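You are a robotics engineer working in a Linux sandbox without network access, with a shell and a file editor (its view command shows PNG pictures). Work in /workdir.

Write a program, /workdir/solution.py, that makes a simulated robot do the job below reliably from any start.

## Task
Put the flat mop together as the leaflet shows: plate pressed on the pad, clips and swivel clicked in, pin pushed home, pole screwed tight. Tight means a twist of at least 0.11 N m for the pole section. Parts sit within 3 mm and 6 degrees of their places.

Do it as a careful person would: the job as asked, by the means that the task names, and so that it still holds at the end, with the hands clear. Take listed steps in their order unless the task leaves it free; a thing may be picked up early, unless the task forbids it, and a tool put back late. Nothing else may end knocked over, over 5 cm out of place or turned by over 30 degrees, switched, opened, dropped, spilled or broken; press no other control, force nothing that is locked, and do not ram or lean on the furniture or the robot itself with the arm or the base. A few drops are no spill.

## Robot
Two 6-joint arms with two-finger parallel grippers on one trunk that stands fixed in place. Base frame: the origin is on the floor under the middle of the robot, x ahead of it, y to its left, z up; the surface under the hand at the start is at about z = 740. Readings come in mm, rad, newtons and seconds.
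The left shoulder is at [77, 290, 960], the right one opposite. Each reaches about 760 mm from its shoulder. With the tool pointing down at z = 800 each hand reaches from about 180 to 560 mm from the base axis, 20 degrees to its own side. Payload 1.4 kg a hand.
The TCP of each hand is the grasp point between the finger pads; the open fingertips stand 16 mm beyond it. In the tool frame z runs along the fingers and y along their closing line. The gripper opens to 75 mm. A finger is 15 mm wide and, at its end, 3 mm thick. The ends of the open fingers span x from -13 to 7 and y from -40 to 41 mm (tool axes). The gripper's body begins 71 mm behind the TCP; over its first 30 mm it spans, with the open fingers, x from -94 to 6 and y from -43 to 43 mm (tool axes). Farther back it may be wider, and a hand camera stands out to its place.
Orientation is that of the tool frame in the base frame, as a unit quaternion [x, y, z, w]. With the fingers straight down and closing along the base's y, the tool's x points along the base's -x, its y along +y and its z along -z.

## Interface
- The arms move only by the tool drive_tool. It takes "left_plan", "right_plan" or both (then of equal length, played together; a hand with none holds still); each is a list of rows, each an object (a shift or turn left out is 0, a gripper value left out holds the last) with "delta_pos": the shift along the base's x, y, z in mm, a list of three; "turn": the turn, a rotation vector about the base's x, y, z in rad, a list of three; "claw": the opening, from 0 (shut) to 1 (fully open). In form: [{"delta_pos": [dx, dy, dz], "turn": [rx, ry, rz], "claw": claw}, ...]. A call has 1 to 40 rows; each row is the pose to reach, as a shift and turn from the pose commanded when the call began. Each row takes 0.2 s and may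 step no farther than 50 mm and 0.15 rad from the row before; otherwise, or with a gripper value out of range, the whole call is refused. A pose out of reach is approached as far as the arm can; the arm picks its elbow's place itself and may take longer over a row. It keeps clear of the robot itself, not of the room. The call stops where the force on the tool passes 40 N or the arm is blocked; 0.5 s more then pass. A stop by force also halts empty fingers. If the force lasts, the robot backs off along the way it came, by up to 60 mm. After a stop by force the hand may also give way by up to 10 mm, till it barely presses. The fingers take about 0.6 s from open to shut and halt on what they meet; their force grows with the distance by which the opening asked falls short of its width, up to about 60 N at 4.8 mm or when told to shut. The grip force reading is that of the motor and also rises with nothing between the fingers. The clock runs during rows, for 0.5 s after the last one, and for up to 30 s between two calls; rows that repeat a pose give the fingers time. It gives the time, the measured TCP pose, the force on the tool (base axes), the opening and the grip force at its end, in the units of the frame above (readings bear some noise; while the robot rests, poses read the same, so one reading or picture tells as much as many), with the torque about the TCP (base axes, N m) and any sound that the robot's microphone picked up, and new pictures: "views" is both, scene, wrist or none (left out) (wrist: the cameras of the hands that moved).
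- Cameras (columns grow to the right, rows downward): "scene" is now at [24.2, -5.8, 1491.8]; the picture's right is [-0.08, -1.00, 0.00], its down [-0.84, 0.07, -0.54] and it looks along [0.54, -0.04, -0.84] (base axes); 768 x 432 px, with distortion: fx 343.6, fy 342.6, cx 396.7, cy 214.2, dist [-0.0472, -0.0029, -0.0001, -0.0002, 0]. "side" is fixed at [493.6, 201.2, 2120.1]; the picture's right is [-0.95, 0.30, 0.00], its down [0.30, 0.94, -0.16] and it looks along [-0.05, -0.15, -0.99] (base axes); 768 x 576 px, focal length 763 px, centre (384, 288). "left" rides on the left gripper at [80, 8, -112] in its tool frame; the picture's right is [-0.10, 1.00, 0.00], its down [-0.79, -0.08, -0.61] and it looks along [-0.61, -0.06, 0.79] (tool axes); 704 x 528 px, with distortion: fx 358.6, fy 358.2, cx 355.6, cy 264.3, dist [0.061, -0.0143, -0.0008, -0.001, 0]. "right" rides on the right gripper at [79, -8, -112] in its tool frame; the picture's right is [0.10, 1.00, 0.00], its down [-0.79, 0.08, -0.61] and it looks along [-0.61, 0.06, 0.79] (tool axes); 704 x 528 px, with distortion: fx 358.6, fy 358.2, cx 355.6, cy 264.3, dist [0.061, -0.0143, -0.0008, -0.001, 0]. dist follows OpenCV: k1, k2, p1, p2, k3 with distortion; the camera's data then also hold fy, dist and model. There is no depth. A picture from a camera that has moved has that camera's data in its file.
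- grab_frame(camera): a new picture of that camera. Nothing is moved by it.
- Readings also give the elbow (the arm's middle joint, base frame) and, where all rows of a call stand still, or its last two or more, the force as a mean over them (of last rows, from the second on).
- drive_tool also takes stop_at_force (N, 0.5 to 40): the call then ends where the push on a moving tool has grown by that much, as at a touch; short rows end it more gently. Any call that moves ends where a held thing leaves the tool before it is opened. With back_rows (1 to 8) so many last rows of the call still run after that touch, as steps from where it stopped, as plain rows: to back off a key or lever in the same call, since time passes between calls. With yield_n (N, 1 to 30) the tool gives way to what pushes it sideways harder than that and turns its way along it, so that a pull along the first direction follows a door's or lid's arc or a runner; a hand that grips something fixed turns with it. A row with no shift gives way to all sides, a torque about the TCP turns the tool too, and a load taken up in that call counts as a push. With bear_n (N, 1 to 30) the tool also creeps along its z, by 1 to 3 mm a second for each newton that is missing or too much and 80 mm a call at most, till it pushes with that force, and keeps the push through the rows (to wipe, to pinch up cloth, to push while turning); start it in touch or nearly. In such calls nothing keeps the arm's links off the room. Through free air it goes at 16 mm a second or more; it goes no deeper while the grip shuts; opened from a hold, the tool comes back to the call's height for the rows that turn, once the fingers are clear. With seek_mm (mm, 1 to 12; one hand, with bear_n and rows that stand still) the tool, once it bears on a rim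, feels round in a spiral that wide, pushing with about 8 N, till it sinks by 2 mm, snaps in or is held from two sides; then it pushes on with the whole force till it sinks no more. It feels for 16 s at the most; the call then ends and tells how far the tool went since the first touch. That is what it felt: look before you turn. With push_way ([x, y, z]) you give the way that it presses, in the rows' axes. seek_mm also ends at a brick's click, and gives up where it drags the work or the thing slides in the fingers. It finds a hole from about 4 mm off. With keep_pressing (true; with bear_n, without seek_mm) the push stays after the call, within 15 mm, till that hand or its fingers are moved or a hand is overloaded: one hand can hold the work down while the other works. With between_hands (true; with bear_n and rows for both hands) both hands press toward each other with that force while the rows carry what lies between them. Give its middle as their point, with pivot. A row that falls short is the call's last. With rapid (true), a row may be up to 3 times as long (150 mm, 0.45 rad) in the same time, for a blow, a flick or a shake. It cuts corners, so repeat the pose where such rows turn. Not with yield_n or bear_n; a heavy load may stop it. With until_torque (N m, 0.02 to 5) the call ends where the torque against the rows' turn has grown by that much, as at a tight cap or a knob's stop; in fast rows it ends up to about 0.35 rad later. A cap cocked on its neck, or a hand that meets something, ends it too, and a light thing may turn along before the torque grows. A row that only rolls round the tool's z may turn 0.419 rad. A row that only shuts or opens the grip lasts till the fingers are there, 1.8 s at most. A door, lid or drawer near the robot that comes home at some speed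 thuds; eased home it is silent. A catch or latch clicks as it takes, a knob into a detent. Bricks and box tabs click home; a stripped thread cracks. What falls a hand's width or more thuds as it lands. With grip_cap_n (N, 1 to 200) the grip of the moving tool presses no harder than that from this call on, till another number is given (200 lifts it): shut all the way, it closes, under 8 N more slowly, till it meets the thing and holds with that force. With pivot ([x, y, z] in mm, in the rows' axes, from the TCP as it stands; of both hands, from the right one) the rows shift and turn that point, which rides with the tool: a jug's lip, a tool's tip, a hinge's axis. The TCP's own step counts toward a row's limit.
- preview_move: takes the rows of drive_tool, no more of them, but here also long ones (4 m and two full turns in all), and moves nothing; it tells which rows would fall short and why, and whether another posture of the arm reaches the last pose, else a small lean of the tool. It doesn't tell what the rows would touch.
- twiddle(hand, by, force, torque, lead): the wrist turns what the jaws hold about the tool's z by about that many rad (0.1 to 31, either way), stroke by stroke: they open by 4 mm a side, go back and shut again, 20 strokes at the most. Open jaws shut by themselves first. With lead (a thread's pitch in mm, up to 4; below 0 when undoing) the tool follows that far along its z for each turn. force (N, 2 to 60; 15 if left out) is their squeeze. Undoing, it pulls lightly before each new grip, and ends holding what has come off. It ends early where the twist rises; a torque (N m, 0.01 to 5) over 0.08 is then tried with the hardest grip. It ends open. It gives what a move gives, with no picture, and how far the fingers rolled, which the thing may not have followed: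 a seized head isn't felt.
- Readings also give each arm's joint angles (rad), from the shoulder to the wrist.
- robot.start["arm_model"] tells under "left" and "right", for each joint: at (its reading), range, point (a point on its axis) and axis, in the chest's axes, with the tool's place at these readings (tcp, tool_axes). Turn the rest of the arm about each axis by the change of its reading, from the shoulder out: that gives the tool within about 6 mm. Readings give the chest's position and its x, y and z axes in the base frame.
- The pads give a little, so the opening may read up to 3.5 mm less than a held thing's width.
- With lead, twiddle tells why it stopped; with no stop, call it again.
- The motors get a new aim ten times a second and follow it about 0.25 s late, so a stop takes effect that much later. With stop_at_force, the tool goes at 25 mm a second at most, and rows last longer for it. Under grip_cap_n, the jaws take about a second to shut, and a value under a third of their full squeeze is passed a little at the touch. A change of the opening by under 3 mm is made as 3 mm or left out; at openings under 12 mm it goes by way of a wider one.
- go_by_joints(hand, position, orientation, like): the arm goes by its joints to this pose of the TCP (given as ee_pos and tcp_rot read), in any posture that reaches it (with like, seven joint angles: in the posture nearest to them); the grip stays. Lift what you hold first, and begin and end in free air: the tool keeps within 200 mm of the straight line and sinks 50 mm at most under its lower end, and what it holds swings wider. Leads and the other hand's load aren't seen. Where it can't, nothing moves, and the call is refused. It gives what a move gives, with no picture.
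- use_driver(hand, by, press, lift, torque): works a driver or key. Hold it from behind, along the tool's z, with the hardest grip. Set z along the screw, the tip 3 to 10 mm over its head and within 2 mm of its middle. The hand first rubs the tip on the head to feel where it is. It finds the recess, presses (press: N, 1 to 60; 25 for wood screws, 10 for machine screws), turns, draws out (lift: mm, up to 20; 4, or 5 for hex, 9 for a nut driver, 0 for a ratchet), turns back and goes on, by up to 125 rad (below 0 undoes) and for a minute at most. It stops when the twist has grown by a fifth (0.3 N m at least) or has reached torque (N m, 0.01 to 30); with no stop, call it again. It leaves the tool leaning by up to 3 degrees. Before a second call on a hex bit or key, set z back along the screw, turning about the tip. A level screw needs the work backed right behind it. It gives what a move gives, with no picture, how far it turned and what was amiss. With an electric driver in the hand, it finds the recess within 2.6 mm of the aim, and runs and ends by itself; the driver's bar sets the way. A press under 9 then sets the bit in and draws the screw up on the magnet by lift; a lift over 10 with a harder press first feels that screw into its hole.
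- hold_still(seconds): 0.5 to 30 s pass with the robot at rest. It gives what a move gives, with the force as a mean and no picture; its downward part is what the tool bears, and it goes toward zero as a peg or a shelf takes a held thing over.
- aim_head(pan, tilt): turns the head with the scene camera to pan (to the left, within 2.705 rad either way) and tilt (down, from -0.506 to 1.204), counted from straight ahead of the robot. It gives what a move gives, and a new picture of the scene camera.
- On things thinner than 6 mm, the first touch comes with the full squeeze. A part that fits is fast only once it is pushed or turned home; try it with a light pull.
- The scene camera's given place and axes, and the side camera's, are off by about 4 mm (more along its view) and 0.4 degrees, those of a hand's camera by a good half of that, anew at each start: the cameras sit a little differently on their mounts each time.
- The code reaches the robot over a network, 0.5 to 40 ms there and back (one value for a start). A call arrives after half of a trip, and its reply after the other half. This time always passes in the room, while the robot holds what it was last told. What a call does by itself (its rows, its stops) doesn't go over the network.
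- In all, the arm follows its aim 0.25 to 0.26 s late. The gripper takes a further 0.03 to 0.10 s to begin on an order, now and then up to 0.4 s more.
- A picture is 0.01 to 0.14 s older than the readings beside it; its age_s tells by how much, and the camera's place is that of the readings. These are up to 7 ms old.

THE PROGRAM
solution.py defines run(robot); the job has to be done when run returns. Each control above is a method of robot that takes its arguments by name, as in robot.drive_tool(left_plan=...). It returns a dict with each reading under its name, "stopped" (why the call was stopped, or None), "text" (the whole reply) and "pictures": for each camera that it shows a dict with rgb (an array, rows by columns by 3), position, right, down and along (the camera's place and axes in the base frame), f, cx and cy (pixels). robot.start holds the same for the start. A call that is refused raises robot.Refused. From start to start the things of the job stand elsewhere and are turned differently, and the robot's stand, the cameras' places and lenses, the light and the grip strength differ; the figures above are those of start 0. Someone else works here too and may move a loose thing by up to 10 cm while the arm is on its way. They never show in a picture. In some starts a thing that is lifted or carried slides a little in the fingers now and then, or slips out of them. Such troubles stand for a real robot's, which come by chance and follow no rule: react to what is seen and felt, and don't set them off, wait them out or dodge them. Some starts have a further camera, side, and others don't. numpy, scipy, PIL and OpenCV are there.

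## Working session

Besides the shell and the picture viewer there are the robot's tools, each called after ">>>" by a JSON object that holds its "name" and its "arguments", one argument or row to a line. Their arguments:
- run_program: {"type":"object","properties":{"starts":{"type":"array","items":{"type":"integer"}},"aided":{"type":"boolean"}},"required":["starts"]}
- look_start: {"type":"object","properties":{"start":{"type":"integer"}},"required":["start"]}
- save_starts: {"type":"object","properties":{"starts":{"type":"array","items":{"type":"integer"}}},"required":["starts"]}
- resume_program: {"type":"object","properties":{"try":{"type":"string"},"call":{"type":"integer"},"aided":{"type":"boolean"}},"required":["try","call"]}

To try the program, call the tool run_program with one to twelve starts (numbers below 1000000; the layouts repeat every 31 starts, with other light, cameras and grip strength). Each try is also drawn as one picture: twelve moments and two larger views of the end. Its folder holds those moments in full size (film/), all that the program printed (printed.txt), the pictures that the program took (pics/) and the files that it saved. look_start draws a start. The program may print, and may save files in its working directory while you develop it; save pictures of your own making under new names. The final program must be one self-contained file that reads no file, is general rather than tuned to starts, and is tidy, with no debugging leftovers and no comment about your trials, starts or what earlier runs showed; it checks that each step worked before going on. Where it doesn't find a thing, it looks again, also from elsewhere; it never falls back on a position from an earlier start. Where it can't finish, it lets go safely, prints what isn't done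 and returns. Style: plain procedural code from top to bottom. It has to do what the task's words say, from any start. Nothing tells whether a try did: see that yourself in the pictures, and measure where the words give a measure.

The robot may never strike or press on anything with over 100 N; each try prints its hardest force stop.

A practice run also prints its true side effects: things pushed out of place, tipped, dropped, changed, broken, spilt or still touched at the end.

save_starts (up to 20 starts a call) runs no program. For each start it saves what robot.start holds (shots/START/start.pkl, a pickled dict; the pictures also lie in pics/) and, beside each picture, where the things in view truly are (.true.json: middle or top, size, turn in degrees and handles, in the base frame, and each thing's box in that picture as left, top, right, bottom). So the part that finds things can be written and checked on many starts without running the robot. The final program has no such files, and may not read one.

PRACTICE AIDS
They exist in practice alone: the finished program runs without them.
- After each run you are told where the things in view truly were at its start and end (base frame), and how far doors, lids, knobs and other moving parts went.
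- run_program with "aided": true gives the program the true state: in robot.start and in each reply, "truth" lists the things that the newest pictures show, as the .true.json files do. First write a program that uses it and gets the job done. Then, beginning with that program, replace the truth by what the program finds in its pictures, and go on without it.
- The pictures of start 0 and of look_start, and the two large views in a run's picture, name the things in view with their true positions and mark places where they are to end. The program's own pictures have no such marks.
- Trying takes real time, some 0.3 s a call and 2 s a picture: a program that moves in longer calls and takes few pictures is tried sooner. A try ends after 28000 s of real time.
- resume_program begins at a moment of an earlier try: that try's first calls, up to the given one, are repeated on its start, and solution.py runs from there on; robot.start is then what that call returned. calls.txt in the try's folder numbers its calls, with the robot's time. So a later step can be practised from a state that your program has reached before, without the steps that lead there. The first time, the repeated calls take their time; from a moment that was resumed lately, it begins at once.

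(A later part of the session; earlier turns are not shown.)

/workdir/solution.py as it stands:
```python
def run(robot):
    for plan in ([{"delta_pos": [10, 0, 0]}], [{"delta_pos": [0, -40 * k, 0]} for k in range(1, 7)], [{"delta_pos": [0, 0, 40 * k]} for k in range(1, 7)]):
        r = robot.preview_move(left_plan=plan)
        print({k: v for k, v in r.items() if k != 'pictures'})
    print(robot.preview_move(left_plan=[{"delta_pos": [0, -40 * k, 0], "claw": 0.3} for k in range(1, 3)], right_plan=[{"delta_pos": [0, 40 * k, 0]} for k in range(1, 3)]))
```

```bash
cd /workdir; cat src/c_plan.py src/x_log.py src/x_dog.py res.py p.sh
```

```text
# ---------------------------------------------------------------- clearance and routes

SHELF = block((-90, -430, 795), (160, 430, 862))
FIXTURES = [SHELF, block((-40, -40, 860), (40, 40, 1500)), block((900, -900, 0), (1100, 900, 2000))]
CRUISE = 812.0


def hand_balls(hand, opening):
    """Balls (x, y, z, radius) that cover a gripper, in the tool frame. The first 40 are its fingers."""
    rows = ((13.7, 1.6, (-3, 1, 5)), (6, 2.2, (-10, -3, 4.4)), (-4, 3.2, (-17, -10, -3, 3.4)), (-17, 5.5, (-23, -15, -7, 1)),
            (-35, 9, (-31, -17, -2.5)), (-54, 12.5, (-41, -23, -6)))
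    balls = [(x, s * (opening / 2 + r), z, r) for s in (-1, 1) for z, r, xs in rows for x in xs]
    wide = max(47, opening / 2 + 25)
    balls += [(x, y * (wide - 14), z, 19) for x in (-80, -56, -32, -8) for y in (-1, -0.33, 0.33, 1) for z in (-78, -90)]
    balls += [(x, s * (wide - 4), -68, 7) for x in (-90, 2) for s in (-1, 1)]
    balls += [(-44, 0, z, 38) for z in (-115, -140, -166)]
    balls += [(87, 8 * SIDE[hand], -120, 28)] + [(x, 6 * SIDE[hand], -128, 14) for x in (58, 34, 10)]
    return np.array(balls, float)


def load_balls(name, grip):
    """Balls that cover a held part, in the tool frame."""
    points = form_of(name)["core"]
    points = points[np.unique(np.round(points / 10), axis=0, return_index=True)[1]]
    radius = {"pole": 14, "socket": 9}.get(name, 2)
    if name == "pole":
        points = samples((0, 0, 6), (0, 0, 260), 12)
    elif name == "plate":
        drop = PAD_TOP if "pad" in S["seat"] else 0
        points = np.array([(x, y, 2 - drop) for x in np.linspace(-173, 173, 15) for y in np.linspace(-56, 56, 5)])
    return np.column_stack([apply(grip, points), np.full(len(points), radius)])


def arm_balls(hand, q, local):
    """The balls of a gripper and of its arm's links for an array of joint readings."""
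    c = calibration(hand)
    shoulder, elbow, pitch, wrist, T, root, motor = chain(hand, q + joint_error(q, c))
    links = [motor, (motor + pitch) / 2, (pitch + wrist) / 2] + [pitch + (root - pitch) * k for k in np.linspace(0, 1, 7)]
    links += [elbow + (shoulder - elbow) * k for k in np.linspace(0, 1, 7)]
    centres = np.concatenate([local[:, :3] @ T[:, :3, :3].transpose(0, 2, 1) + T[:, None, :3, 3], np.stack(links, 1)], 1)
    return apply(base_error(hand, c), centres), np.r_[local[:, 3], 42, 42, 44, 50, [36] * 5, 42, 52, [36] * 5, 45]


def obstacles(skip=()):
    found = [(s["planes"], s["points"]) for s in FIXTURES]
    for name, T in S["at"].items():
        if name not in skip and not ("plate" in skip and name in S["seat"]):
            for s in form_of(name)["solids"]:
                N = s["planes"][:, :3] @ T[:3, :3].T
                found.append((np.column_stack([N, s["planes"][:, 3] - N @ T[:3, 3]]), apply(T, s["points"])))
    return found


def gaps(centres, radii, things, near=45.0):
    """The least distance between each set of balls and some convex things, up to `near`."""
    least = np.full(len(centres), near)
    low, high = (centres - radii[:, None]).min(1) - near, (centres + radii[:, None]).max(1) + near
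    for planes, points in things:
        close = np.flatnonzero((low < points.max(0)).all(1) & (high > points.min(0)).all(1))
        if len(close):
            d = (centres[close].astype(np.float32) @ planes[:, :3].T.astype(np.float32) + planes[:, 3].astype(np.float32)).max(2)
            least[close] = np.minimum(least[close], (d - radii).min(1))
    return least


def ball_gaps(a, radii_a, b, radii_b):
    d2 = (a * a).sum(-1)[..., None] + (b * b).sum(-1)[..., None, :] - 2 * a @ np.swapaxes(b, -1, -2)
    return (np.sqrt(np.maximum(d2, 0)) - radii_a[:, None] - radii_b).min((-1, -2))


def clearance(hand, q, opening, load=None, skip=(), floor=TABLE, alone=False, sweep=()):
    """How far an arm and its load stay from everything else, also from the postures that the other arm will sweep."""
    q = np.atleast_2d(q)
    local = hand_balls(hand, opening)
    count = len(local)
    if load is not None:
        local, skip = np.vstack([local, load_balls(*load)]), (*skip, load[0])
    centres, radii = arm_balls(hand, q, local)
    moving, bulky = slice(0, -5), np.r_[40:count]
    least = np.minimum(gaps(centres[:, moving], radii[moving], obstacles(skip)), (centres[..., 2] - radii).min(1) - floor)
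    T = chain(hand, q)[4]
    unbent = local[:count, :3] @ T[:, :3, :3].transpose(0, 2, 1) + T[:, None, :3, 3]
    least = np.minimum(least, gaps(unbent, radii[:count] + 10, [(SHELF["planes"], SHELF["points"])]))
    column = arm_base(hand) + calibration(hand)[:3] - np.outer((0, 40, 80), UP)
    own = np.concatenate([centres[:, -5:], np.broadcast_to(column, (len(q), 3, 3))], 1)
    least = np.minimum(least, ball_gaps(centres[:, :len(local)], radii[:len(local)], own, np.r_[radii[-5:], 45, 45, 45]))
    other = OTHER[hand]
    for posture_ in () if alone else (S["q"][other], *sweep):
        theirs, their_radii = arm_balls(other, posture_[None], hand_balls(other, S["opening"][other])[np.r_[0:40:3, 40:83]])
        close = np.flatnonzero(ball_gaps(centres[:, bulky[-7:]], radii[bulky[-7:]], theirs[0], their_radii) < 330)
        least[close] = np.minimum(least[close], ball_gaps(centres[close], radii, theirs[0], their_radii) - 34)
    return least


def between(a, b, step=0.03):
    return np.linspace(a, b, max(2, math.ceil(np.abs((b - a) * (1, 1, 1, 0.7, 0.6, 0.5)).max() / step) + 1))


def straight(hand, A, B, step=8.0):
    """The joint readings along a straight line of the tool, or None."""
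    d = twist(B, A)
    n = math.ceil(max(1, np.linalg.norm(d[:3]) / step, np.linalg.norm(d[3:]) / 0.05))
    q, ok = joints_for(hand, np.array([nudged(A, d * k / n) for k in range(n + 1)]), 0.0)
    return q if ok.all() and np.abs(np.diff(q, axis=0)).max() < 0.3 else None


def link(hand, a, b):
    """From one posture to another; a hand with a load keeps to a straight line if it can."""
    q = between(a, b)
    if S["load"][hand] and len(q) > 2:
        T = tool_at(hand, q)
        line, ok = joints_for(hand, pose(T[:, :3, :3], np.linspace(T[0, :3, 3], T[-1, :3, 3], len(q))), 0.0)
        if ok[1:-1].all() and np.abs(np.diff(line, axis=0)).max() < 0.12:
            return np.vstack([a, line[1:-1], b])
    return q


def detour(hand, a, b, spread):
    """A random posture round the way from a to b; with a load, one at about the height of its ends."""
    rng, share = S["rng"], S["rng"].random()
    q = np.clip(a + (b - a) * share + rng.normal(0, 0.25 + 0.6 * spread, (40, 6)), Q_LOW + 0.1, Q_HIGH - 0.1)
    q[:, 2] = np.maximum(q[:, 2], 0.6)
    if not S["load"][hand]:
        return q[0]
    A, B = tool_at(hand, np.array([a, b]))[:, :3, 3]
    shifts = np.column_stack([rng.normal(0, 50 + 120 * spread, (40, 2)), rng.uniform(0, 30 + 200 * spread, 40)])
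    near, ok = joints_for(hand, pose(tool_at(hand, q)[:, :3, :3], A + (B - A) * share + shifts), 0.08)
    return near[ok.argmax()] if ok.any() else q[0]


def connect(hand, a, b, free, tries):
    """Corner postures of a free way from a to b (two trees grown toward each other), or None."""
    if free(link(hand, a, b)).all():
        return [a, b]
    trees = [([a], [-1]), ([b], [-1])]
    for attempt in range(tries):
        goal, arrived = detour(hand, a, b, attempt / tries), False
        for nodes, parents in trees[::1 if attempt % 2 else -1]:
            nearest = int(np.linalg.norm(np.array(nodes) - goal, axis=1).argmin())
            way = link(hand, nodes[nearest], goal)
            count = int(np.cumprod(free(way)).sum())
            arrived = count == len(way)
            if count < 2 or (count < 5 and not arrived):
                arrived = False
                break
            goal = way[count - 1 if arrived else count - 3]
            nodes.append(goal)
            parents.append(nearest)
        if arrived:
            halves = []
            for nodes, parents in trees:
                branch = [len(nodes) - 1]
                for _ in nodes:
                    if parents[branch[-1]] >= 0:
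                        branch.append(parents[branch[-1]])
                halves.append([nodes[k] for k in branch])
            corners, kept, at = halves[0][::-1] + halves[1][1:], [a], 0
            for _ in corners:
                if at < len(corners) - 1:
                    at = next(k for k in range(len(corners) - 1, at, -1)
                              if k == at + 1 or free(link(hand, corners[at], corners[k])).all())
                    kept.append(corners[at])
            if all(free(link(hand, p, r)).all() for p, r in zip(kept, kept[1:])):
                return kept
    return None


def table_margin(points):
    """How far inside the table's outline these points lie."""
    T, half = S["table"]
    return (half - np.abs(apply(inv(T), points)[..., :2])).min(-1)


def route(hand, goal, opening):
    """Joint readings along a clear way to a posture: up, across and down again. A load stays low and over the table."""
    start, load = S["q"][hand], S["load"][hand]

    def room(q, floor=TABLE):
        return clearance(hand, q, opening, load, floor=floor)

    def rise(q, height):
        T, least = tool_at(hand, q), min(6.0, room(q)[0]) - 1.5
        local = np.vstack([hand_balls(hand, opening)] + ([load_balls(*load)] if load else []))
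        missing = height - (apply(T, local[:, :3])[:, 2] - local[:, 3]).min()
        for way in (UP, -T[:3, 2], unit(UP + 0.5 * EX), unit(UP - 0.5 * T[:3, 2] * (1, 1, 0))):
            up = straight(hand, T, shifted(T, way * max(missing, 0) / max(way[2], 0.5)))
            if up is not None and room(up).min() > least:
                return up
        return q[None]

    direct = link(hand, start, goal)
    if np.linalg.norm(tool_at(hand, direct)[:, :3, 3] - tool_at(hand, goal)[:3, 3], axis=1).max() < 90:
        gap = room(direct)
        if gap.min() > min(10.0, gap[0] - 1, gap[-1] - 1):
            return direct
    ways = [(CRUISE + 14, 22, 100, 40), (CRUISE + 14, 10, 60, 120), (CRUISE + 70, 10, 40, 120), (TABLE, 10, 0, 150), (TABLE, 6, -500, 250)]
    if load:
        ways = [(height, 15, 100, tries) for tries in (0, 40) for height in (TABLE + 45, CRUISE + 5, CRUISE + 40)] + ways[1:]
    for height, margin, inside, tries in ways:
        up, down, floor = rise(start, height), rise(goal, height)[::-1], max(TABLE, min(height, CRUISE + 14) - 26)
        ends = np.array([up[-1], down[0]])
        spare, tips = room(ends, floor), tool_at(hand, ends)[:, :3, 3]

        def free(q):
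            from_ends = np.linalg.norm(q[:, None] - ends, axis=2)
            wrist, T = chain(hand, q)[3] - arm_base(hand), tool_at(hand, q)
            ahead = wrist[:, 0] * np.cos(q[:, 0]) - SIDE[hand] * wrist[:, 1] * np.sin(q[:, 0])
            ok = (room(q, floor) > np.minimum(margin, (np.minimum(spare, margin) - 1 + 25 * from_ends).min(1))) & (ahead > 70) & (wrist[:, 2] < 420)
            if load and inside > -500:
                ok &= (table_margin(T[:, :3, 3]) > min(inside, table_margin(tips).min() - 10)) & (T[:, 2, 3] < tips[:, 2].max() + 170 - inside)
            return ok

        corners = connect(hand, ends[0], ends[1], free, tries) if spare.min() > -3 or floor == TABLE else None
        if corners:
            note('route', height, margin, inside, len(corners)) if load else None
            return np.vstack([up] + [link(hand, p, r) for p, r in zip(corners, corners[1:])] + [down])
    raise Trouble(f"no clear way for the {hand} arm")


# ---- development logging
import pickle
LOG = []
np.set_printoptions(precision=2, suppress=True, linewidth=170)


class Spy:
    def __init__(self, robot):
        self.robot = robot; self.start = robot.start; self.Refused = robot.Refused
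        self.keep('start', {}, robot.start); LOG[0]['offset'] = globals().get('OFFSET', 0)

    def keep(self, name, kw, r):
        e = {k: v for k, v in r.items() if k not in ('pictures', 'text')}
        e['pictures'] = {c: dict(p, rgb=cv2.imencode('.jpg', p['rgb'][:, :, ::-1], [cv2.IMWRITE_JPEG_QUALITY, 97, cv2.IMWRITE_JPEG_SAMPLING_FACTOR, cv2.IMWRITE_JPEG_SAMPLING_FACTOR_444])[1]) for c, p in r.get('pictures', {}).items()}
        e['call'] = name; e['kw'] = kw
        e['S'] = pickle.loads(pickle.dumps({k: v for k, v in S.items() if k not in ('robot', 'views')}))
        LOG.append(e)

    def __getattr__(self, name):
        def f(**kw):
            _DOG['in_call'] = True
            try: r = getattr(self.robot, name)(**kw)
            finally: _DOG.update(in_call=False, t=time.time())
            self.keep(name, kw, r)
            extra = {k: v for k, v in r.items() if k not in self.start and k not in ('stopped', 'text', 'taken', 'pictures', 'truth') and 'allow a turn' not in k and 'mean force' not in k and 'stops so far' not in k and 'stopped in' not in k}
            if extra or r.get('stopped'): note('REPLY', name, r.get('stopped'), extra)
            return r
        return f


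np.set_printoptions(legacy='1.25')


def note(*a):
    t = [e['time'] for e in LOG if 'time' in e]
    print(f'[{len(LOG) - 1 + LOG[0]["offset"]} t={t[-1]:.0f}]', *a, flush=True)


def finish():
    print(' ' * 2600)
    _DOG['done'] = True
    print('real time', round(time.time() - _DOG['t0']), 'cpu', round(time.process_time()), 'calls', len(LOG), 'pictures', sum(len(e['pictures']) for e in LOG))
    pickle.dump(LOG, open('log.pkl', 'wb'))


def truth_things(r):
    names = {'mop pad': 'pad', 'mop plate': 'plate', 'pole socket': 'socket', 'hinge pin': 'pin', 'end clip': 'clip', 'swivel fork': 'fork', 'pole section': 'pole', 'mop parts holder': 'holder', 'mop leaflet': 'leaflet'}
    out = {}
    for t in r['truth']:
        n = names[t['name']]; R = spin(2, math.radians(t['yaw']))
        mid = {'pin': (0, 5.5, 0)}.get(n, (0, 0, t['size'][2] / 2))
        if n == 'fork' and t['tilt'] > 45: R = R @ spin(0, math.pi / 2)
        if n == 'clip': n += '2' if 'clip1' in out else '1'
        out[n] = pose(R, np.array(t['centre']) - R @ mid)
    return out


def truly(*names):
    r = [e for e in LOG if e.get('truth')]
    return ' '.join(f"<{t['name'].split()[-1]} {t['centre']} {t['yaw']} {t['tilt']}>" for t in r[-1]['truth'] if any(n in t['name'] for n in names)) if r else ''


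def D(d):
    return np.asarray(d) * (1, 1, 1, 57.3, 57.3, 57.3)


def resume_state(robot):
    import base64, zlib
    S.clear(); S.update(pickle.loads(zlib.decompress(base64.b64decode(STATE)))); S.setdefault('upset', set()); S['robot'] = robot; take_readings(robot.start)

# ---- development watchdog
import threading as _th, ctypes as _ct
_DOG = {'t': time.time(), 'in_call': False, 'n': 0, 't0': time.time(), 'limit': 2400}


class Watchdog(BaseException):
    pass


def _watch(ident):
    while not _DOG.get('done'):
        _th.Event().wait(2)
        if (not _DOG['in_call'] and time.time() - _DOG['t'] > 150) or time.time() - _DOG['t0'] > _DOG['limit']:
            _ct.pythonapi.PyThreadState_SetAsyncExc(_ct.c_ulong(ident), _ct.py_object(Watchdog))
            _DOG['t'] = time.time(); _DOG['t0'] += 60


def start_dog():
    _DOG.update(t=time.time(), t0=time.time(), done=False)
    _th.Thread(target=_watch, args=(_th.get_ident(),), daemon=True).start()
import sys,pickle,glob,base64,zlib,subprocess
run,start,call,main=sys.argv[1:5]
L=pickle.load(open(glob.glob(f'/workdir/runs/{int(run):03d}_start{start}')[0]+'/log.pkl','rb'))
off=L[0].get('offset',0)
st=L[int(call)-off+1]['S']
subprocess.run(['./b.sh',main])
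s=open('solution.py').read()
open('solution.py','w').write(s+f'\nSTATE = {base64.b64encode(zlib.compress(pickle.dumps(st)))!r}\nOFFSET = {call}\n')
#!/bin/bash
# p.sh RUN START [from-pattern] : compact printed log
f=$(ls -d /workdir/runs/$(printf %03d $((10#$1)))_start$2)/printed.txt
sed -n "/${3:-.}/,\$p" $f | grep -v -e calibrate -e '^ *$' -e 'stops so far.: [^}]*}$' -e 'survey \[\]' -e '\] x \[' | sed -e 's/array//g' -e 's/  */ /g' -e 's/\.0\([], ]\)/\1/g' | cut -c1-${W:-210}
```

```bash
cd /workdir; cat src/f_see.py src/b_parts.py; grep -n "^def \|^[A-Z_]* *=" src/a_kin.py src/d_vision.py src/b_shapes.py
```

```text
# ---------------------------------------------------------------- looking

TAN = np.array([138.0, 130.0, 105.0])
TALL = ("leaflet", "pole", "socket", "holder")


def polygons(view, point_sets):
    return [cv2.convexHull(project(view, points).astype(np.float32))[:, 0] for points in point_sets
            if ((points - view["T"][:3, 3]) @ view["T"][:3, 2]).max() > 20]


def paint(size, outlines, grow=0):
    image = np.zeros(size, np.uint8)
    for outline in outlines:
        cv2.fillConvexPoly(image, np.round(outline * 8).astype(np.int32), 1, cv2.LINE_8, 3)
    return cv2.dilate(image, np.ones((2 * grow + 1,) * 2, np.uint8)) > 0


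def silhouette(view, names, grow):
    sets = [apply(S["at"][name], s["points"]) for name in names if name in S["at"] for s in form_of(name)["solids"]]
    return paint(view["free"].shape, polygons(view, sets), grow)


def hide_robot(view, camera):
    """Mark what the robot's own parts cover in a view."""
    for hand in HANDS:
        sets = [apply(tool(hand), piece) for piece in gripper_pieces(hand, S["opening"][hand])]
        view["free"][paint(view["free"].shape, polygons(view, sets), 3 if hand == camera else 6)] = 0
        if hand != camera:
            centres, radii = (a[0][40:] if a.ndim > 1 else a[40:] for a in arm_balls(hand, S["q"][hand][None], hand_balls(hand, 75)))
            depth = (centres - view["T"][:3, 3]) @ view["T"][:3, 2]
            for uv, radius, z in zip(project(view, centres), radii, depth):
                if z > 40:
                    cv2.circle(view["free"], (round(uv[0]), round(uv[1])), round((radius + 4) * view["f"][0] / z), 0, -1)
    if camera == "scene":
        rim_ = samples((162, -432, 862), (162, 432, 862), 50)
        outline = np.round(project(view, np.vstack([rim_, (-60, 432, 862), (-60, -432, 862)]))).astype(np.int32)
        cv2.fillPoly(view["free"], [outline], 0)


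def balance(view, camera):
    """Take the camera's colour cast and brightness out, by the table's colour, and sort the pixels by colour."""
    h, w = view["free"].shape
    grid = np.mgrid[4:w:8, 4:h:8].reshape(2, -1).T
    bare = (view["free"] > 0) & ~silhouette(view, S["at"], 4)
    grid = grid[bare[grid[:, 1], grid[:, 0]] & (table_margin(on_level(view, grid, TABLE)) > 20)]
    L = np.log(view["rgb"][grid[:, 1], grid[:, 0]] + 1)
    gain = S["gain"].get(camera, np.ones(3))
    for width in (0.09,) if camera in S["gain"] else (0.16, 0.07):
        d = L + np.log(gain / TAN)
        tan = (np.abs(d - d[:, 1:2]).max(1) < width) & (d[:, 1] > -1)
        if tan.sum() > 60:
            gain = S["gain"][camera] = gain / np.exp(np.median(d[tan], axis=0))
    view["rgb"] *= gain.astype(np.float32)
    L = np.log((cv2.GaussianBlur(view["rgb"], (0, 0), 0.6 if camera == "scene" else 1.0) + 4) / (TAN + 4))
    red, blue, light = L[..., 0] - L[..., 1], L[..., 2] - L[..., 1], L[..., 1]
    pale = (blue > 0.13) & (red > -0.33) & (red < 0.1)
    view["is"] = {"teal": (red <= -0.33) & (blue > 0.1), "red": red > 0.38, "wood": (red > 0.09) & (blue < -0.07),
                  "grey": pale & (light < 0.12) & (light > -1.1), "white": pale & (light > -0.05),
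                  "table": (np.abs(red) < 0.08) & (np.abs(blue) < 0.06) & (light > -0.5)}
    bright = cv2.findContours(((blue > 0.08) & (light > 0.28)).astype(np.uint8), cv2.RETR_EXTERNAL, cv2.CHAIN_APPROX_SIMPLE)[0]
    view["is"]["paper"] = cv2.drawContours(np.zeros((h, w), np.uint8), bright, -1, 1, -1) > 0
    view["light"] = light
    return view


def head_view():
    view = make_view(call("grab_frame", camera="scene")["pictures"]["scene"])
    hide_robot(view, "scene")
    return dict(balance(view, "scene"), reach=5)


def hand_view(hand):
    picture = call("grab_frame", camera=hand)["pictures"][hand]
    view = dict(make_view(picture), T=tool(hand) @ S["mount"][hand], hand=hand)
    hide_robot(view, hand)
    return balance(view, hand)


def find_table(view):
    """The table's top as a rectangle, from the pixels of its colour."""
    count, labels, stats, _ = cv2.connectedComponentsWithStats(
        cv2.morphologyEx((view["is"]["table"] & (view["free"] > 0)).astype(np.uint8), cv2.MORPH_OPEN, np.ones((9, 9))))
    if count < 2:
        raise Trouble("the table isn't in sight")
    points = on_level(view, np.argwhere(labels == 1 + stats[1:, 4].argmax())[:, ::-1], TABLE)
    centre, size, angle = cv2.minAreaRect(points[:, :2].astype(np.float32))
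    S["table"] = pose(spin(2, math.radians(angle)), (*centre, TABLE)), np.array(size) / 2


def support_at(point, name):
    """The height of what a thing would rest on here."""
    tops = [TABLE]
    for other, half, top in (("pad", (175, 57), PAD_TOP), ("plate", (165, 47), PLATE_TOP)):
        if other in S["at"] and name not in (other, "pad", "leaflet", "holder") and not holder_of(other):
            if (np.abs(apply(inv(S["at"][other]), point)[:2]) < half).all():
                tops.append(S["at"][other][2, 3] + top)
    return max(tops)


def resting(name, R, point):
    """The pose of a thing that rests, turned like this, with its middle over a point."""
    upright_pole = name == "pole" and R[2, 2] > 0.9
    height = (TABLE + 12 if upright_pole else support_at(point, name)) + foot_of(name, R)
    return pose(R, np.r_[(point - R @ middle_of(name))[:2], height])


def surroundings(*names):
    return [(form_of(name), T) for name, T in S["at"].items() if name not in names]


def own_pixels(view, name, apart=()):
    """The pixels that have a thing's colour and aren't explained by other things, and those that can't tell."""
    form, known = form_of(name), [other for other in S["at"] if other != name and other not in apart]
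    own = view["is"][form["colour"]].copy()
    alike = [other for other in known if form_of(other)["colour"] == form["colour"] or other in ("leaflet", "pole")]
    grow = 3 if "hand" not in view else 7
    unknown = (view["free"] == 0) | (own & silhouette(view, alike, grow)) | silhouette(view, set(known) & set(TALL), 0)
    if form["colour"] in ("grey", "teal"):
        edging = silhouette(view, [other for other in known if other in ("pad", "plate", "socket")], grow)
        dark = view["light"] < np.median(view["light"][edging]) - 0.4 if edging.any() else own
        solid = cv2.morphologyEx(own.astype(np.uint8), cv2.MORPH_OPEN, np.ones((2 * grow - 1,) * 2)) > 0
        own &= ~edging | (solid & dark if form["colour"] == "grey" else solid)
    return own & ~unknown, unknown


def overlap(view, name, T, own, unknown):
    """How well a thing's silhouette and the pixels of its colour round it cover each other (0 to 1)."""
    outlines = polygons(view, [apply(T, s["points"]) for s in form_of(name)["painted"]])
    inside, around = (paint(own.shape, outlines, grow) & ~unknown for grow in (0, 15))
    return (inside & own).sum() / max(1, (inside | (around & own)).sum())


def candidates(view, name, near=None, within=150.0, rests=None, apart=()):
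    """Poses at which a thing's silhouette matches the pixels of its colour, the best first, with their scores."""
    form, (own, unknown) = form_of(name), own_pixels(view, name, apart)
    count, labels, stats, centres = cv2.connectedComponentsWithStats(own.astype(np.uint8))
    anchor = form["painted"][0]["points"].mean(0) if name in ("pole", "leaflet") else middle_of(name)
    found = []
    for k in 1 + np.argsort(-stats[1:, 4])[:14]:
        for order, rest in enumerate(rests or rests_of(name)):
            half_turn = abs(rest[2, 2]) > 0.99 and name not in ("pin", "leaflet")
            yaws = np.arange(0, math.pi if half_turn else 2 * math.pi, math.radians(7.5 if name in ("plate", "pad", "pole") else 15))
            yaws = np.radians(np.arange(-130, -49, 5)) if name == "leaflet" else yaws[:1] if name == "pole" and half_turn else yaws
            for yaw in yaws:
                match = match_silhouette(view, name, spin(2, yaw) @ rest, anchor, centres[k], stats[k, 4], own, unknown, near, within)
                if match is None:
                    break
                found.append((match[0] - 0.03 * order, match[1], k))
    return sorted(found, key=lambda f: -f[0])


def match_silhouette(view, name, R, anchor, pixel, area, own, unknown, near, within):
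    T = resting(name, R, on_level(view, [pixel], TABLE + 15)[0])
    for _ in range(2):
        spot = apply(T, anchor)
        T = resting(name, R, apply(T, middle_of(name)) + on_level(view, [pixel], spot[2])[0] - spot)
    middle = apply(T, middle_of(name))
    if table_margin(middle) < -40 or (near is not None and np.linalg.norm((middle - near)[:2]) > within):
        return None
    outlines = polygons(view, [apply(T, s["points"]) for s in form_of(name)["painted"]])
    size = sum(cv2.contourArea(outline) for outline in outlines)
    if not outlines or not 0.1 * size < area < 12 * size:
        return None
    scale = min(1.0, 26 / math.sqrt(size))
    rim_, slack = 3, max(4, round(0.5 * math.sqrt(size) * scale))
    low = np.floor(np.vstack(outlines).min(0) * scale) - rim_ - 1
    width, height = (np.ceil(np.vstack(outlines).max(0) * scale) + rim_ + 2 - low).astype(int)
    shapes = [(outline * scale - low) * 3 + 1 for outline in outlines]
    inside, around = (cv2.resize(paint((3 * height, 3 * width), shapes, grow).astype(np.float32), (width, height),
                                 interpolation=cv2.INTER_AREA) for grow in (0, 3 * rim_))
    M = np.array([[scale, 0, slack - low[0]], [0, scale, slack - low[1]]])
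    hits, blind = (cv2.warpAffine(mask.view(np.uint8), M, (width + 2 * slack, height + 2 * slack), flags=cv2.INTER_NEAREST,
                                  borderValue=border).astype(np.float32) for mask, border in ((own, 0), (unknown, 1)))
    score = (cv2.matchTemplate(hits, 3 * inside - around, cv2.TM_CCORR) + 1.3 * cv2.matchTemplate(blind, inside, cv2.TM_CCORR)) / inside.sum() - 1
    _, best, _, where = cv2.minMaxLoc(score)
    spot = apply(T, anchor)
    moved = on_level(view, project(view, spot[None]) + (np.array(where) - slack) / scale, spot[2])[0]
    return best, resting(name, R, middle + moved - spot)


def search(view, name, near=None, within=150.0, rests=None, apart=()):
    """Find a thing in a view: the best few silhouettes are fitted to the edges, and the best fit is given."""
    close, best = "hand" in view, None
    found = candidates(view, name, near, within, rests, apart)
    for match, T, _ in [f for f in found[:6 if close else 3] if f[0] > max(0.05, found[0][0] - 0.25)]:
        for lean in (0.8, 15) if close and kind_of(name) in ("socket", "clip", "fork", "pin") else (0.8,) if close else (0.2,):
            prior = belief((12, 12, max(lean / 2, 2 if close else 1)), (lean, lean, 12))
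            reaches = (14, 10, 7, 5, 3, 2, 2) if close else (5, 4, 3, 2, 2)
            result = fit_one(view, form_of(name), T, prior, surroundings(name, *apart), reaches)
            result.update(match=match, merit=result["score"] + (0.4 if close else 1.5) * match - 0.1 * (lean > 1))
            if best is None or result["merit"] > best["merit"]:
                best = result
            if result["score"] > 0.75:
                break
    return best


def survey(view, names):
    """Find these things in a view of the head's camera, the big ones first. Gives those that weren't found."""
    before = {name: S["at"].pop(name) for name in names if name in S["at"]}
    for name in ("leaflet", "plate", "pad", "holder", "pole", "socket", "pin", "fork", "clip1", "clip2"):
        for rests in ([rest_like(name, before[name]) if name in before else rests_of(name)[0]], None) if name in names else ():
            result = search(view, name, rests=rests)
            if result and result["match"] > (0.55 if rests and kind_of(name) in RESTS else 0.15):
                S["at"][name] = result["T"]
                break
        S.setdefault('dbg', {})[name] = name in names and result and (round(result['match'], 2), round(result['score'], 2))
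    return [name for name in names if name not in S["at"]]


# The parts (mm). Upright parts have their origin in the middle of their foot; the pin has it where its
# shaft, which points along y, leaves the head.
PAD_TOP, PLATE_TOP, BOSS_TOP, SLOT_AT, HOLE_AT, STUB = 9.0, 11.0, 24.0, 135.0, 39.0, 26.0
FORMS = {
    "pad": shape("white", box((-175, -57.5, 0), (175, 57.5, PAD_TOP), gap=8), rim((0, 0, PAD_TOP), 165, 47.5, False, 3, BORDER)),
    "plate": shape("teal", box((-165, -47.5, 0), (165, 47.5, PLATE_TOP), 0.5, 8, gap=4),
                   ([], [block((-24.3, -20.3, PLATE_TOP), (24.3, 20.3, BOSS_TOP))]),
                   rim((SLOT_AT, 0, PLATE_TOP), 7.5, 22.4, True), rim((-SLOT_AT, 0, PLATE_TOP), 7.5, 22.4, True),
                   rim((0, 0, BOSS_TOP), 17.4, 13.4, True), rim((0, 0, BOSS_TOP), 24.3, 20.3, False)),
    "clip": shape("grey", box((-13, -31, 7.7), (13, 31, 22), 3), box((-7, -22, 0), (7, 22, 9), 0.5)),
    "fork": shape("grey", box((-17, -13, 0), (17, 13, 24), 1.5), box((-17, 6.5, 24), (17, 13, 51), 1),
                  box((-17, -13, 24), (17, -6.5, 51), 1), ring((0, 13, HOLE_AT), EY, 4.3, RIM, 16),
                  ring((0, -13, HOLE_AT), -EY, 4.3, RIM, 16)),
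    "socket": shape("teal", box((-13, -6, 0), (13, 6, 28), 0.5), cone(28, 40, 7, 14.5), ring((0, 0, 84), UP, 9.2, RIM, 24),
                    cylinder((0, 0, 40), (0, 0, 84), 14.5, (0, 1), 0.8), ring((0, 6, 14), EY, 4.2, RIM, 16),
                    ring((0, -6, 14), -EY, 4.2, RIM, 16)),
    "pin": shape("red", box((-7.8, -20.8, -7.8), (7.8, 0, 7.8), 2.5), cylinder((0, 0, 0), (0, 29.5, 0), 3.85, (0, 0)),
                 ring((0, 32, 0), EY, 2.7, OUTLINE, 16, 0.8), ([], [block((-1.6, 29, -1.6), (1.6, 31.7, 1.6))])),
    "pole": shape("teal", cylinder((0, 0, 226), (0, 0, 266), 14), cylinder((0, 0, 0), (0, 0, STUB), 8.8, (1, 0), 2),
                  cylinder((0, 0, STUB), (0, 0, 52), 13.4, (1, 0)), cone(52, 58, 13.4, 11.3),
                  bare=cylinder((0, 0, 58), (0, 0, 226), 10.8)[1]),
    "holder": shape("wood", box((-75, -40, 0), (75, 40, 36), 1, gap=5)),
    "leaflet": shape("paper", (edge((-205, -92, 0), (205, -92, 0), -EY, -UP, 0, OUTLINE, 10),
                               [hull([(x, y, z) for x in (-210, 210) for y, z in ((-92, 0), (-85, 0), (60, 262), (64, 258))])]),
                     bare=[hull([(x, y, z) for x in (-205, 205) for y, z in ((-85, 0), (97, 0), (64, 258))])]),
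}

# The ways in which each thing can rest, as turns from upright, the likeliest first.
QUARTER = math.pi / 2
RESTS = {"clip": [np.eye(3), spin(1, 1.03), spin(1, QUARTER), spin(1, math.pi)], "socket": [np.eye(3), spin(0, QUARTER), spin(1, QUARTER)],
         "fork": [spin(0, QUARTER), np.eye(3), spin(1, QUARTER), spin(0, math.pi)], "pole": [np.eye(3), spin(0, QUARTER)],
         "pin": [np.eye(3), spin(0, -0.17), spin(0, QUARTER)]}


def kind_of(name):
    return name.rstrip("12")


def form_of(name):
    return FORMS[kind_of(name)]


def corners_of(name):
    return np.vstack([s["points"] for s in form_of(name)["solids"]])


def middle_of(name):
    corners = corners_of(name)
    return (corners.min(0) + corners.max(0)) / 2


def twins(name, T):
    """The poses in which a thing looks just as it does in this one."""
    turns = spin(1, np.arange(4) * QUARTER) if name == "pin" else spin(2, np.arange(0, 2 * math.pi, math.pi / (18 if name == "pole" else 1)))
    return T @ pose(turns)


def nearest_twin(name, T, like):
    return max(twins(name, T), key=lambda U: np.trace(U[:3, :3].T @ like[:3, :3]))


def rests_of(name):
    return RESTS.get(kind_of(name), [np.eye(3)])


def rest_like(name, T):
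    """The way of resting that is nearest to this pose; the pose's own turn if the thing leans on something."""
    match, R = max((((twins(name, T)[:, 2, :3] @ R[2]).max(), R) for R in rests_of(name)), key=lambda m: m[0])
    return R if match > 0.98 else T[:3, :3]


def foot_of(name, R):
    """How far a thing turned like this reaches below its origin."""
    form = form_of(name)
    outline = form["kind"] == OUTLINE
    return max(-(corners_of(name) @ R[2]).min(), (form["radius"] - form["core"] @ R[2])[outline].max())


def finger_edges(hand):
    """The outline of the open fingers as the hand's own camera sees it, in the tool frame."""
    edges, to_camera, s0 = [], unit((1, 0, -1)), -SIDE[hand]
    lines = [((6.15, s0 * -23.5, -63.8), (6.15, s0 * -8.5, -63.8), UP, 14), ((6.15, s0 * -2, -66), (6.15, s0 * -2, -72), s0 * EY, 6)]
    for s in (-1, 1):
        tip, neck, root = (6.54, s * 40.24, 14.66), (6.54, s * 44.98, -12.14), (6.54, s * 58.43, -44.43)
        a, b, c, d = ((x, s * 37.5, z) for x, z in ((6.54, 14.66), (-4.48, 14.66), (-16.63, 1.3), (-36.91, -30)))
        lines += [(tip, neck, s * EY, 12), (neck, root, s * EY, 20), (a, b, -s * EY, 5), (b, c, -s * EY, 10),
                  (c, d, -s * EY, 14), ((6.54, s * 38, 14.66), (6.54, s * 39.74, 14.66), UP, 3)]
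    for a, b, out, count in lines:
        a, b = np.array(a), np.array(b)
        edges += [np.r_[a + (b - a) * k, unit(b - a), to_camera, out, 0, RIM] for k in np.linspace(0.12, 0.88, count)]
    return shape("dark", (edges, []))


def gripper_pieces(hand, opening):
    """The corners of the convex pieces of a gripper, in the tool frame."""
    sections = ((15, -4.6, 2.8), (1.3, -16.7, 5.2), (-12, -25.5, 7.5), (-47, -48, 22.5), (-57, -55, 25), (-72, -64, 25))
    pieces, h, s0 = [], opening / 2, -SIDE[hand]
    for s in (-1, 1):
        for part in (sections[:3], sections[2:]):
            pieces.append([(x, s * (h + y), z) for z, far, thick in part for x in (6.6, far) for y in (0, thick)])
    for xs, ys, zs in (((-12, 6.3), (-s0 * (h + 25), s0 * (36 - h)), (-76, -63.5)), ((-94, -10), (-47, 47), (-101, -64)),
                       ((-20, 3), (-47, 47), (-101, -75))):
        pieces.append([(x, y, z) for x in xs for y in ys for z in zs])
    return [np.array(p, float) for p in pieces]
src/a_kin.py:10:UP = np.array([0.0, 0.0, 1.0])
src/a_kin.py:11:EX = np.array([1.0, 0.0, 0.0])
src/a_kin.py:12:EY = np.array([0.0, 1.0, 0.0])
src/a_kin.py:13:HANDS = ("left", "right")
src/a_kin.py:14:SIDE = {"left": 1.0, "right": -1.0}
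src/a_kin.py:15:OTHER = {"left": "right", "right": "left"}
src/a_kin.py:16:TABLE = 740.0
src/a_kin.py:17:S = {}
src/a_kin.py:27:def unit(v):
src/a_kin.py:31:def rot(v):
src/a_kin.py:35:def rotvec(R):
src/a_kin.py:39:def spin(axis, angle):
src/a_kin.py:51:def pose(R=None, p=None):
src/a_kin.py:58:def inv(T):
src/a_kin.py:63:def apply(T, points):
src/a_kin.py:67:def shifted(T, d):
src/a_kin.py:71:def turned(T, v, about):
src/a_kin.py:76:def twist(T, T0):
src/a_kin.py:80:def nudged(T, d):
src/a_kin.py:84:def heading(T):
src/a_kin.py:88:def level(T, z):
src/a_kin.py:92:def wrap(a, period=2 * math.pi):
src/a_kin.py:96:def tilt_of(T):
src/a_kin.py:100:def skew(v):
src/a_kin.py:104:def frame(z, y):
src/a_kin.py:116:WRIST_TO_TCP = np.array([44.0, 0.0, 166.3])
src/a_kin.py:117:TOOL_DOWN = np.diag([-1.0, 1.0, -1.0])
src/a_kin.py:118:Q_LOW = np.array([-1.9, -1.2, 0.25, -1.536, 0.3, -2.059])
src/a_kin.py:119:Q_HIGH = np.array([1.75, 1.9, 2.85, 1.536, 2.84, 2.059])
src/a_kin.py:120:STIFFNESS = np.array([80.0, 80.0, 80.0, 10.0, 10.0, 10.0])
src/a_kin.py:121:FRICTION = np.radians([0.2, 0.55, 0.4, 0.27, 0.35, 0.35])
src/a_kin.py:122:MOST_LEAD = (128.0, 0.345)
src/a_kin.py:125:def arm_base(hand):
src/a_kin.py:129:def chain(hand, q):
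src/a_kin.py:144:def nominal_joints(hand, T):
src/a_kin.py:161:def joint_error(q, c):
src/a_kin.py:171:def base_error(hand, c):
src/a_kin.py:175:def calibration(hand, x=None):
src/a_kin.py:179:def tool_at(hand, q, x=None):
src/a_kin.py:185:def joints_for(hand, T, margin=0.04):
src/a_kin.py:193:def tip_slopes(hand, q):
src/a_kin.py:197:def softness(hand, q, way):
src/a_kin.py:202:def bearable(hand, q, force):
src/a_kin.py:209:def jacobian(hand, q):
src/d_vision.py:6:def camera_pose(picture):
src/d_vision.py:11:def make_view(picture):
src/d_vision.py:18:def project(view, points):
src/d_vision.py:29:def rays(view, uv):
src/d_vision.py:35:def on_level(view, uv, z):
src/d_vision.py:40:def crosses(solids, eye, points, grow, far):
src/d_vision.py:53:def visible_edges(view, form, T, others=()):
src/d_vision.py:89:def tint(rgb):
src/d_vision.py:95:TINTS = {"teal": (0.13, 1.0), "grey": (-0.01, 0.13), "red": (-1.0, -0.28), "white": (-0.02, 0.2), "wood": (-0.35, -0.14),
src/d_vision.py:99:def find_edges(view, colour, uv, normal, kind, reach):
src/d_vision.py:138:def belief(mm, degrees, R=None):
src/d_vision.py:145:def edge_jacobian(view, X, normal, origin):
src/d_vision.py:152:def body(pieces, T, prior, start=None):
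src/d_vision.py:157:def fit(views, bodies, others=(), reaches=(10, 7, 5, 3, 2, 2)):
src/d_vision.py:192:def fit_one(view, form, T, prior, others=(), reaches=(10, 7, 5, 3, 2, 2), start=None):
src/b_shapes.py:10:def hull(points):
src/b_shapes.py:15:def block(low, high):
src/b_shapes.py:19:def samples(a, b, gap):
src/b_shapes.py:25:def edge(a, b, n1, n2, radius, kind, gap):
src/b_shapes.py:30:def box(low, high, bevel=0.0, corner=0.0, gap=2.0):
src/b_shapes.py:45:def rim(centre, half_x, half_y, inward, gap=2.0, kind=RIM):
src/b_shapes.py:55:def ring(centre, axis, radius, kind, count, bevel=0.0):
src/b_shapes.py:65:def cylinder(a, b, radius, ends=(1, 1), bevel=0.5, gap=2.0):
src/b_shapes.py:77:def cone(low, high, r0, r1):
src/b_shapes.py:82:def shape(colour, *pieces, bare=()):
```

```bash
cd /workdir; sed -n 155,211p src/a_kin.py; sed -n 136,193p src/d_vision.py; ls runs | tail -30 | tr '\n' ' '
```

```text
    q2 = np.arccos((d * d - UPPER_ARM ** 2 - FOREARM ** 2) / (2 * FOREARM * UPPER_ARM)) + FOREARM_ANGLE
    q = np.stack([-s * azimuth, q1, q2, wrap(pitch - q1 - q2 + math.pi),
                  math.pi / 2 - s * np.arcsin(np.clip(M[..., 1, 2], -1, 1)), s * np.arctan2(M[..., 1, 0], M[..., 1, 1])], -1)
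    return q, (d > 61) & (d < UPPER_ARM + FOREARM - 5)


def joint_error(q, c):
    """How far the links truly stand from the motors' readings: offsets and sag under their own weight."""
    pitch, side = q[..., 1] + q[..., 2] + q[..., 3] - math.pi, q[..., 4] - math.pi / 2
    wrist = -np.sin(pitch) * (1 + 0.5 * np.cos(side))
    elbow = 4.6 * np.sin(q[..., 1] + q[..., 2] - FOREARM_ANGLE) + wrist
    zero = np.zeros_like(pitch)
    return c[5:11] + np.stack([zero, c[11] * (elbow + 8.2 * np.sin(q[..., 1]) - 8.5), c[12] * (elbow - 4.5), c[13] * wrist,
                               -0.5 * c[13] * np.sin(side) * np.cos(pitch), zero], -1)


def base_error(hand, c):
    return shifted(turned(np.eye(4), (c[3], c[4], 0), arm_base(hand)), c[:3])


def calibration(hand, x=None):
    return (S["x"] if x is None else x)[14 * HANDS.index(hand):][:14]


def tool_at(hand, q, x=None):
    """Where the tool truly is at these joint readings."""
    c = calibration(hand, x)
    return base_error(hand, c) @ chain(hand, q + joint_error(q, c))[4]


def joints_for(hand, T, margin=0.04):
    """The joint readings at which the tool truly has these poses, and whether the arm can take them."""
    c = calibration(hand)
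    true, ok = nominal_joints(hand, inv(base_error(hand, c)) @ T)
    q = true - joint_error(true - joint_error(true, c), c)
    return q, ok & (q > Q_LOW + margin).all(-1) & (q < Q_HIGH - margin).all(-1) & (q[..., 2] > 0.45)


def tip_slopes(hand, q):
    return (chain(hand, q[:, None] + 1e-4 * np.eye(6))[4][..., :3, 3] - chain(hand, q[:, None])[4][..., :3, 3]) / 1e-4


def softness(hand, q, way):
    """How many mm the tool gives along a way for each newton, for an array of joint readings."""
    return ((tip_slopes(hand, q) @ way) ** 2 / STIFFNESS).sum(1) / 1000


def bearable(hand, q, force):
    """The share of a force that the arm can bring in these postures before its command leads too far."""
    A, B = chain(hand, q)[4], chain(hand, q + tip_slopes(hand, q) @ force / STIFFNESS / 1000)[4]
    turn = np.arccos(np.clip((np.einsum("nij,nij->n", A[:, :3, :3], B[:, :3, :3]) - 1) / 2, -1, 1))
    return 1 / np.maximum(1, np.maximum(np.linalg.norm(A[:, :3, 3] - B[:, :3, 3], axis=1) / MOST_LEAD[0], turn / MOST_LEAD[1]))


def jacobian(hand, q):
    T = tool_at(hand, q)
    return np.array([twist(U, T) for U in tool_at(hand, q + 1e-5 * np.eye(6))]).T / 1e-5


def belief(mm, degrees, R=None):
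    """The information matrix for these uncertainties along and about the axes R."""
    W = np.diag(1 / np.r_[np.ones(3) * mm, np.radians(np.ones(3) * degrees)] ** 2)
    B = np.kron(np.eye(2), np.eye(3) if R is None else R)
    return B @ W @ B.T


def edge_jacobian(view, X, normal, origin):
    C = apply(inv(view["T"]), X)
    g = np.column_stack([normal, -(normal * C[:, :2]).sum(1) / C[:, 2]]) * (view["f"][0] / C[:, 2:])
    g = g @ view["T"][:3, :3].T
    return np.hstack([g, np.cross(X - origin, g)])


def body(pieces, T, prior, start=None):
    """Something to fit: shapes with their poses in a common frame, where that frame is expected and how surely."""
    return {"pieces": pieces, "T": T, "prior": prior, "start": T if start is None else start}


def fit(views, bodies, others=(), reaches=(10, 7, 5, 3, 2, 2)):
    """Fit the poses of some bodies to the edges in some views; a view with a "loose" prior is shifted as well.

    Gives for each body its pose, the share and number of its edge samples that were met, and its covariance.
    """
    origin, count = pose(None, bodies[0]["T"][:3, 3]), len(bodies)
    expected, poses = [b["T"] for b in bodies] + [origin] * len(views), [b["start"] for b in bodies] + [origin] * len(views)
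    prior = block_diag(*[b["prior"] for b in bodies], *[view.get("loose", belief(0.01, 0.001)) for view in views])
    for reach in reaches:
        J, offset, quality, owner = [np.zeros((0, len(prior)))], [np.zeros(0)], [np.zeros(0)], [np.zeros(0)]
        placed = [(k, form, poses[k] @ seat) for k, b in enumerate(bodies) for form, seat in b["pieces"]]
        for j, view in enumerate(views, count):
            view = dict(view, T=poses[j] @ inv(origin) @ view["T"])
            for k, form, T in placed:
                X, uv, normal, kind, _ = visible_edges(view, form, T, list(others) + [p[1:] for p in placed if p[2] is not T])
                if len(X):
                    o, w = find_edges(view, form["colour"], uv, normal, kind, min(reach, view.get("reach", 99)))
                    rows = np.zeros((len(X), len(prior)))
                    rows[:, 6 * k:6 * k + 6] = edge_jacobian(view, X, normal, poses[k][:3, 3])
                    rows[:, 6 * j:6 * j + 6] = -edge_jacobian(view, X, normal, poses[j][:3, 3])
                    J, offset, quality, owner = J + [rows], offset + [o], quality + [w], owner + [np.full(len(X), k)]
        J, offset, quality, owner = np.vstack(J), np.concatenate(offset), np.concatenate(quality), np.concatenate(owner)
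        away, d = np.concatenate([twist(T, T0) for T, T0 in zip(poses, expected)]), np.zeros(len(prior))
        for scale in np.geomspace(0.6 * reach, max(0.5, 0.15 * reach), 5):
            w = quality / (1 + ((offset - J @ d) / scale) ** 2) ** 2 / max(1.0, 0.3 * reach) ** 2
            H = J.T @ (J * w[:, None])
            d = np.linalg.solve(H + prior, J.T @ (w * offset) - prior @ away)
        poses = [nudged(T, d[6 * k:6 * k + 6]) for k, T in enumerate(poses)]
    for view, T in zip(views, poses[count:]):
        view["T"] = T @ inv(origin) @ view["T"] if "loose" in view else view["T"]
    good, C = quality * np.exp(-0.5 * ((offset - J @ d) / 0.8) ** 2), np.linalg.inv(H + prior)
    return [{"T": poses[k], "score": good[owner == k].sum() / max(12, (owner == k).sum()), "count": good[owner == k].sum(),
             "cov": C[6 * k:6 * k + 6, 6 * k:6 * k + 6], "info": H[6 * k:6 * k + 6, 6 * k:6 * k + 6]} for k in range(count)]


def fit_one(view, form, T, prior, others=(), reaches=(10, 7, 5, 3, 2, 2), start=None):
    return fit([view], [body([(form, np.eye(4))], T, prior, start)], others, reaches)[0]
016_start3 016_start7 017_start16 017_start22 017_start3 017_start7 018_start7 019_start7 020_start7 021_start7 022_start7 023_start7 024_start7 025_start7 026_start0 026_start12 026_start13 026_start22 026_start3 026_start7 027_start12 028_start12 029_start12 030_start12 031_start0 031_start13 031_start7 032_start0 032_start7 033_start0 
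```

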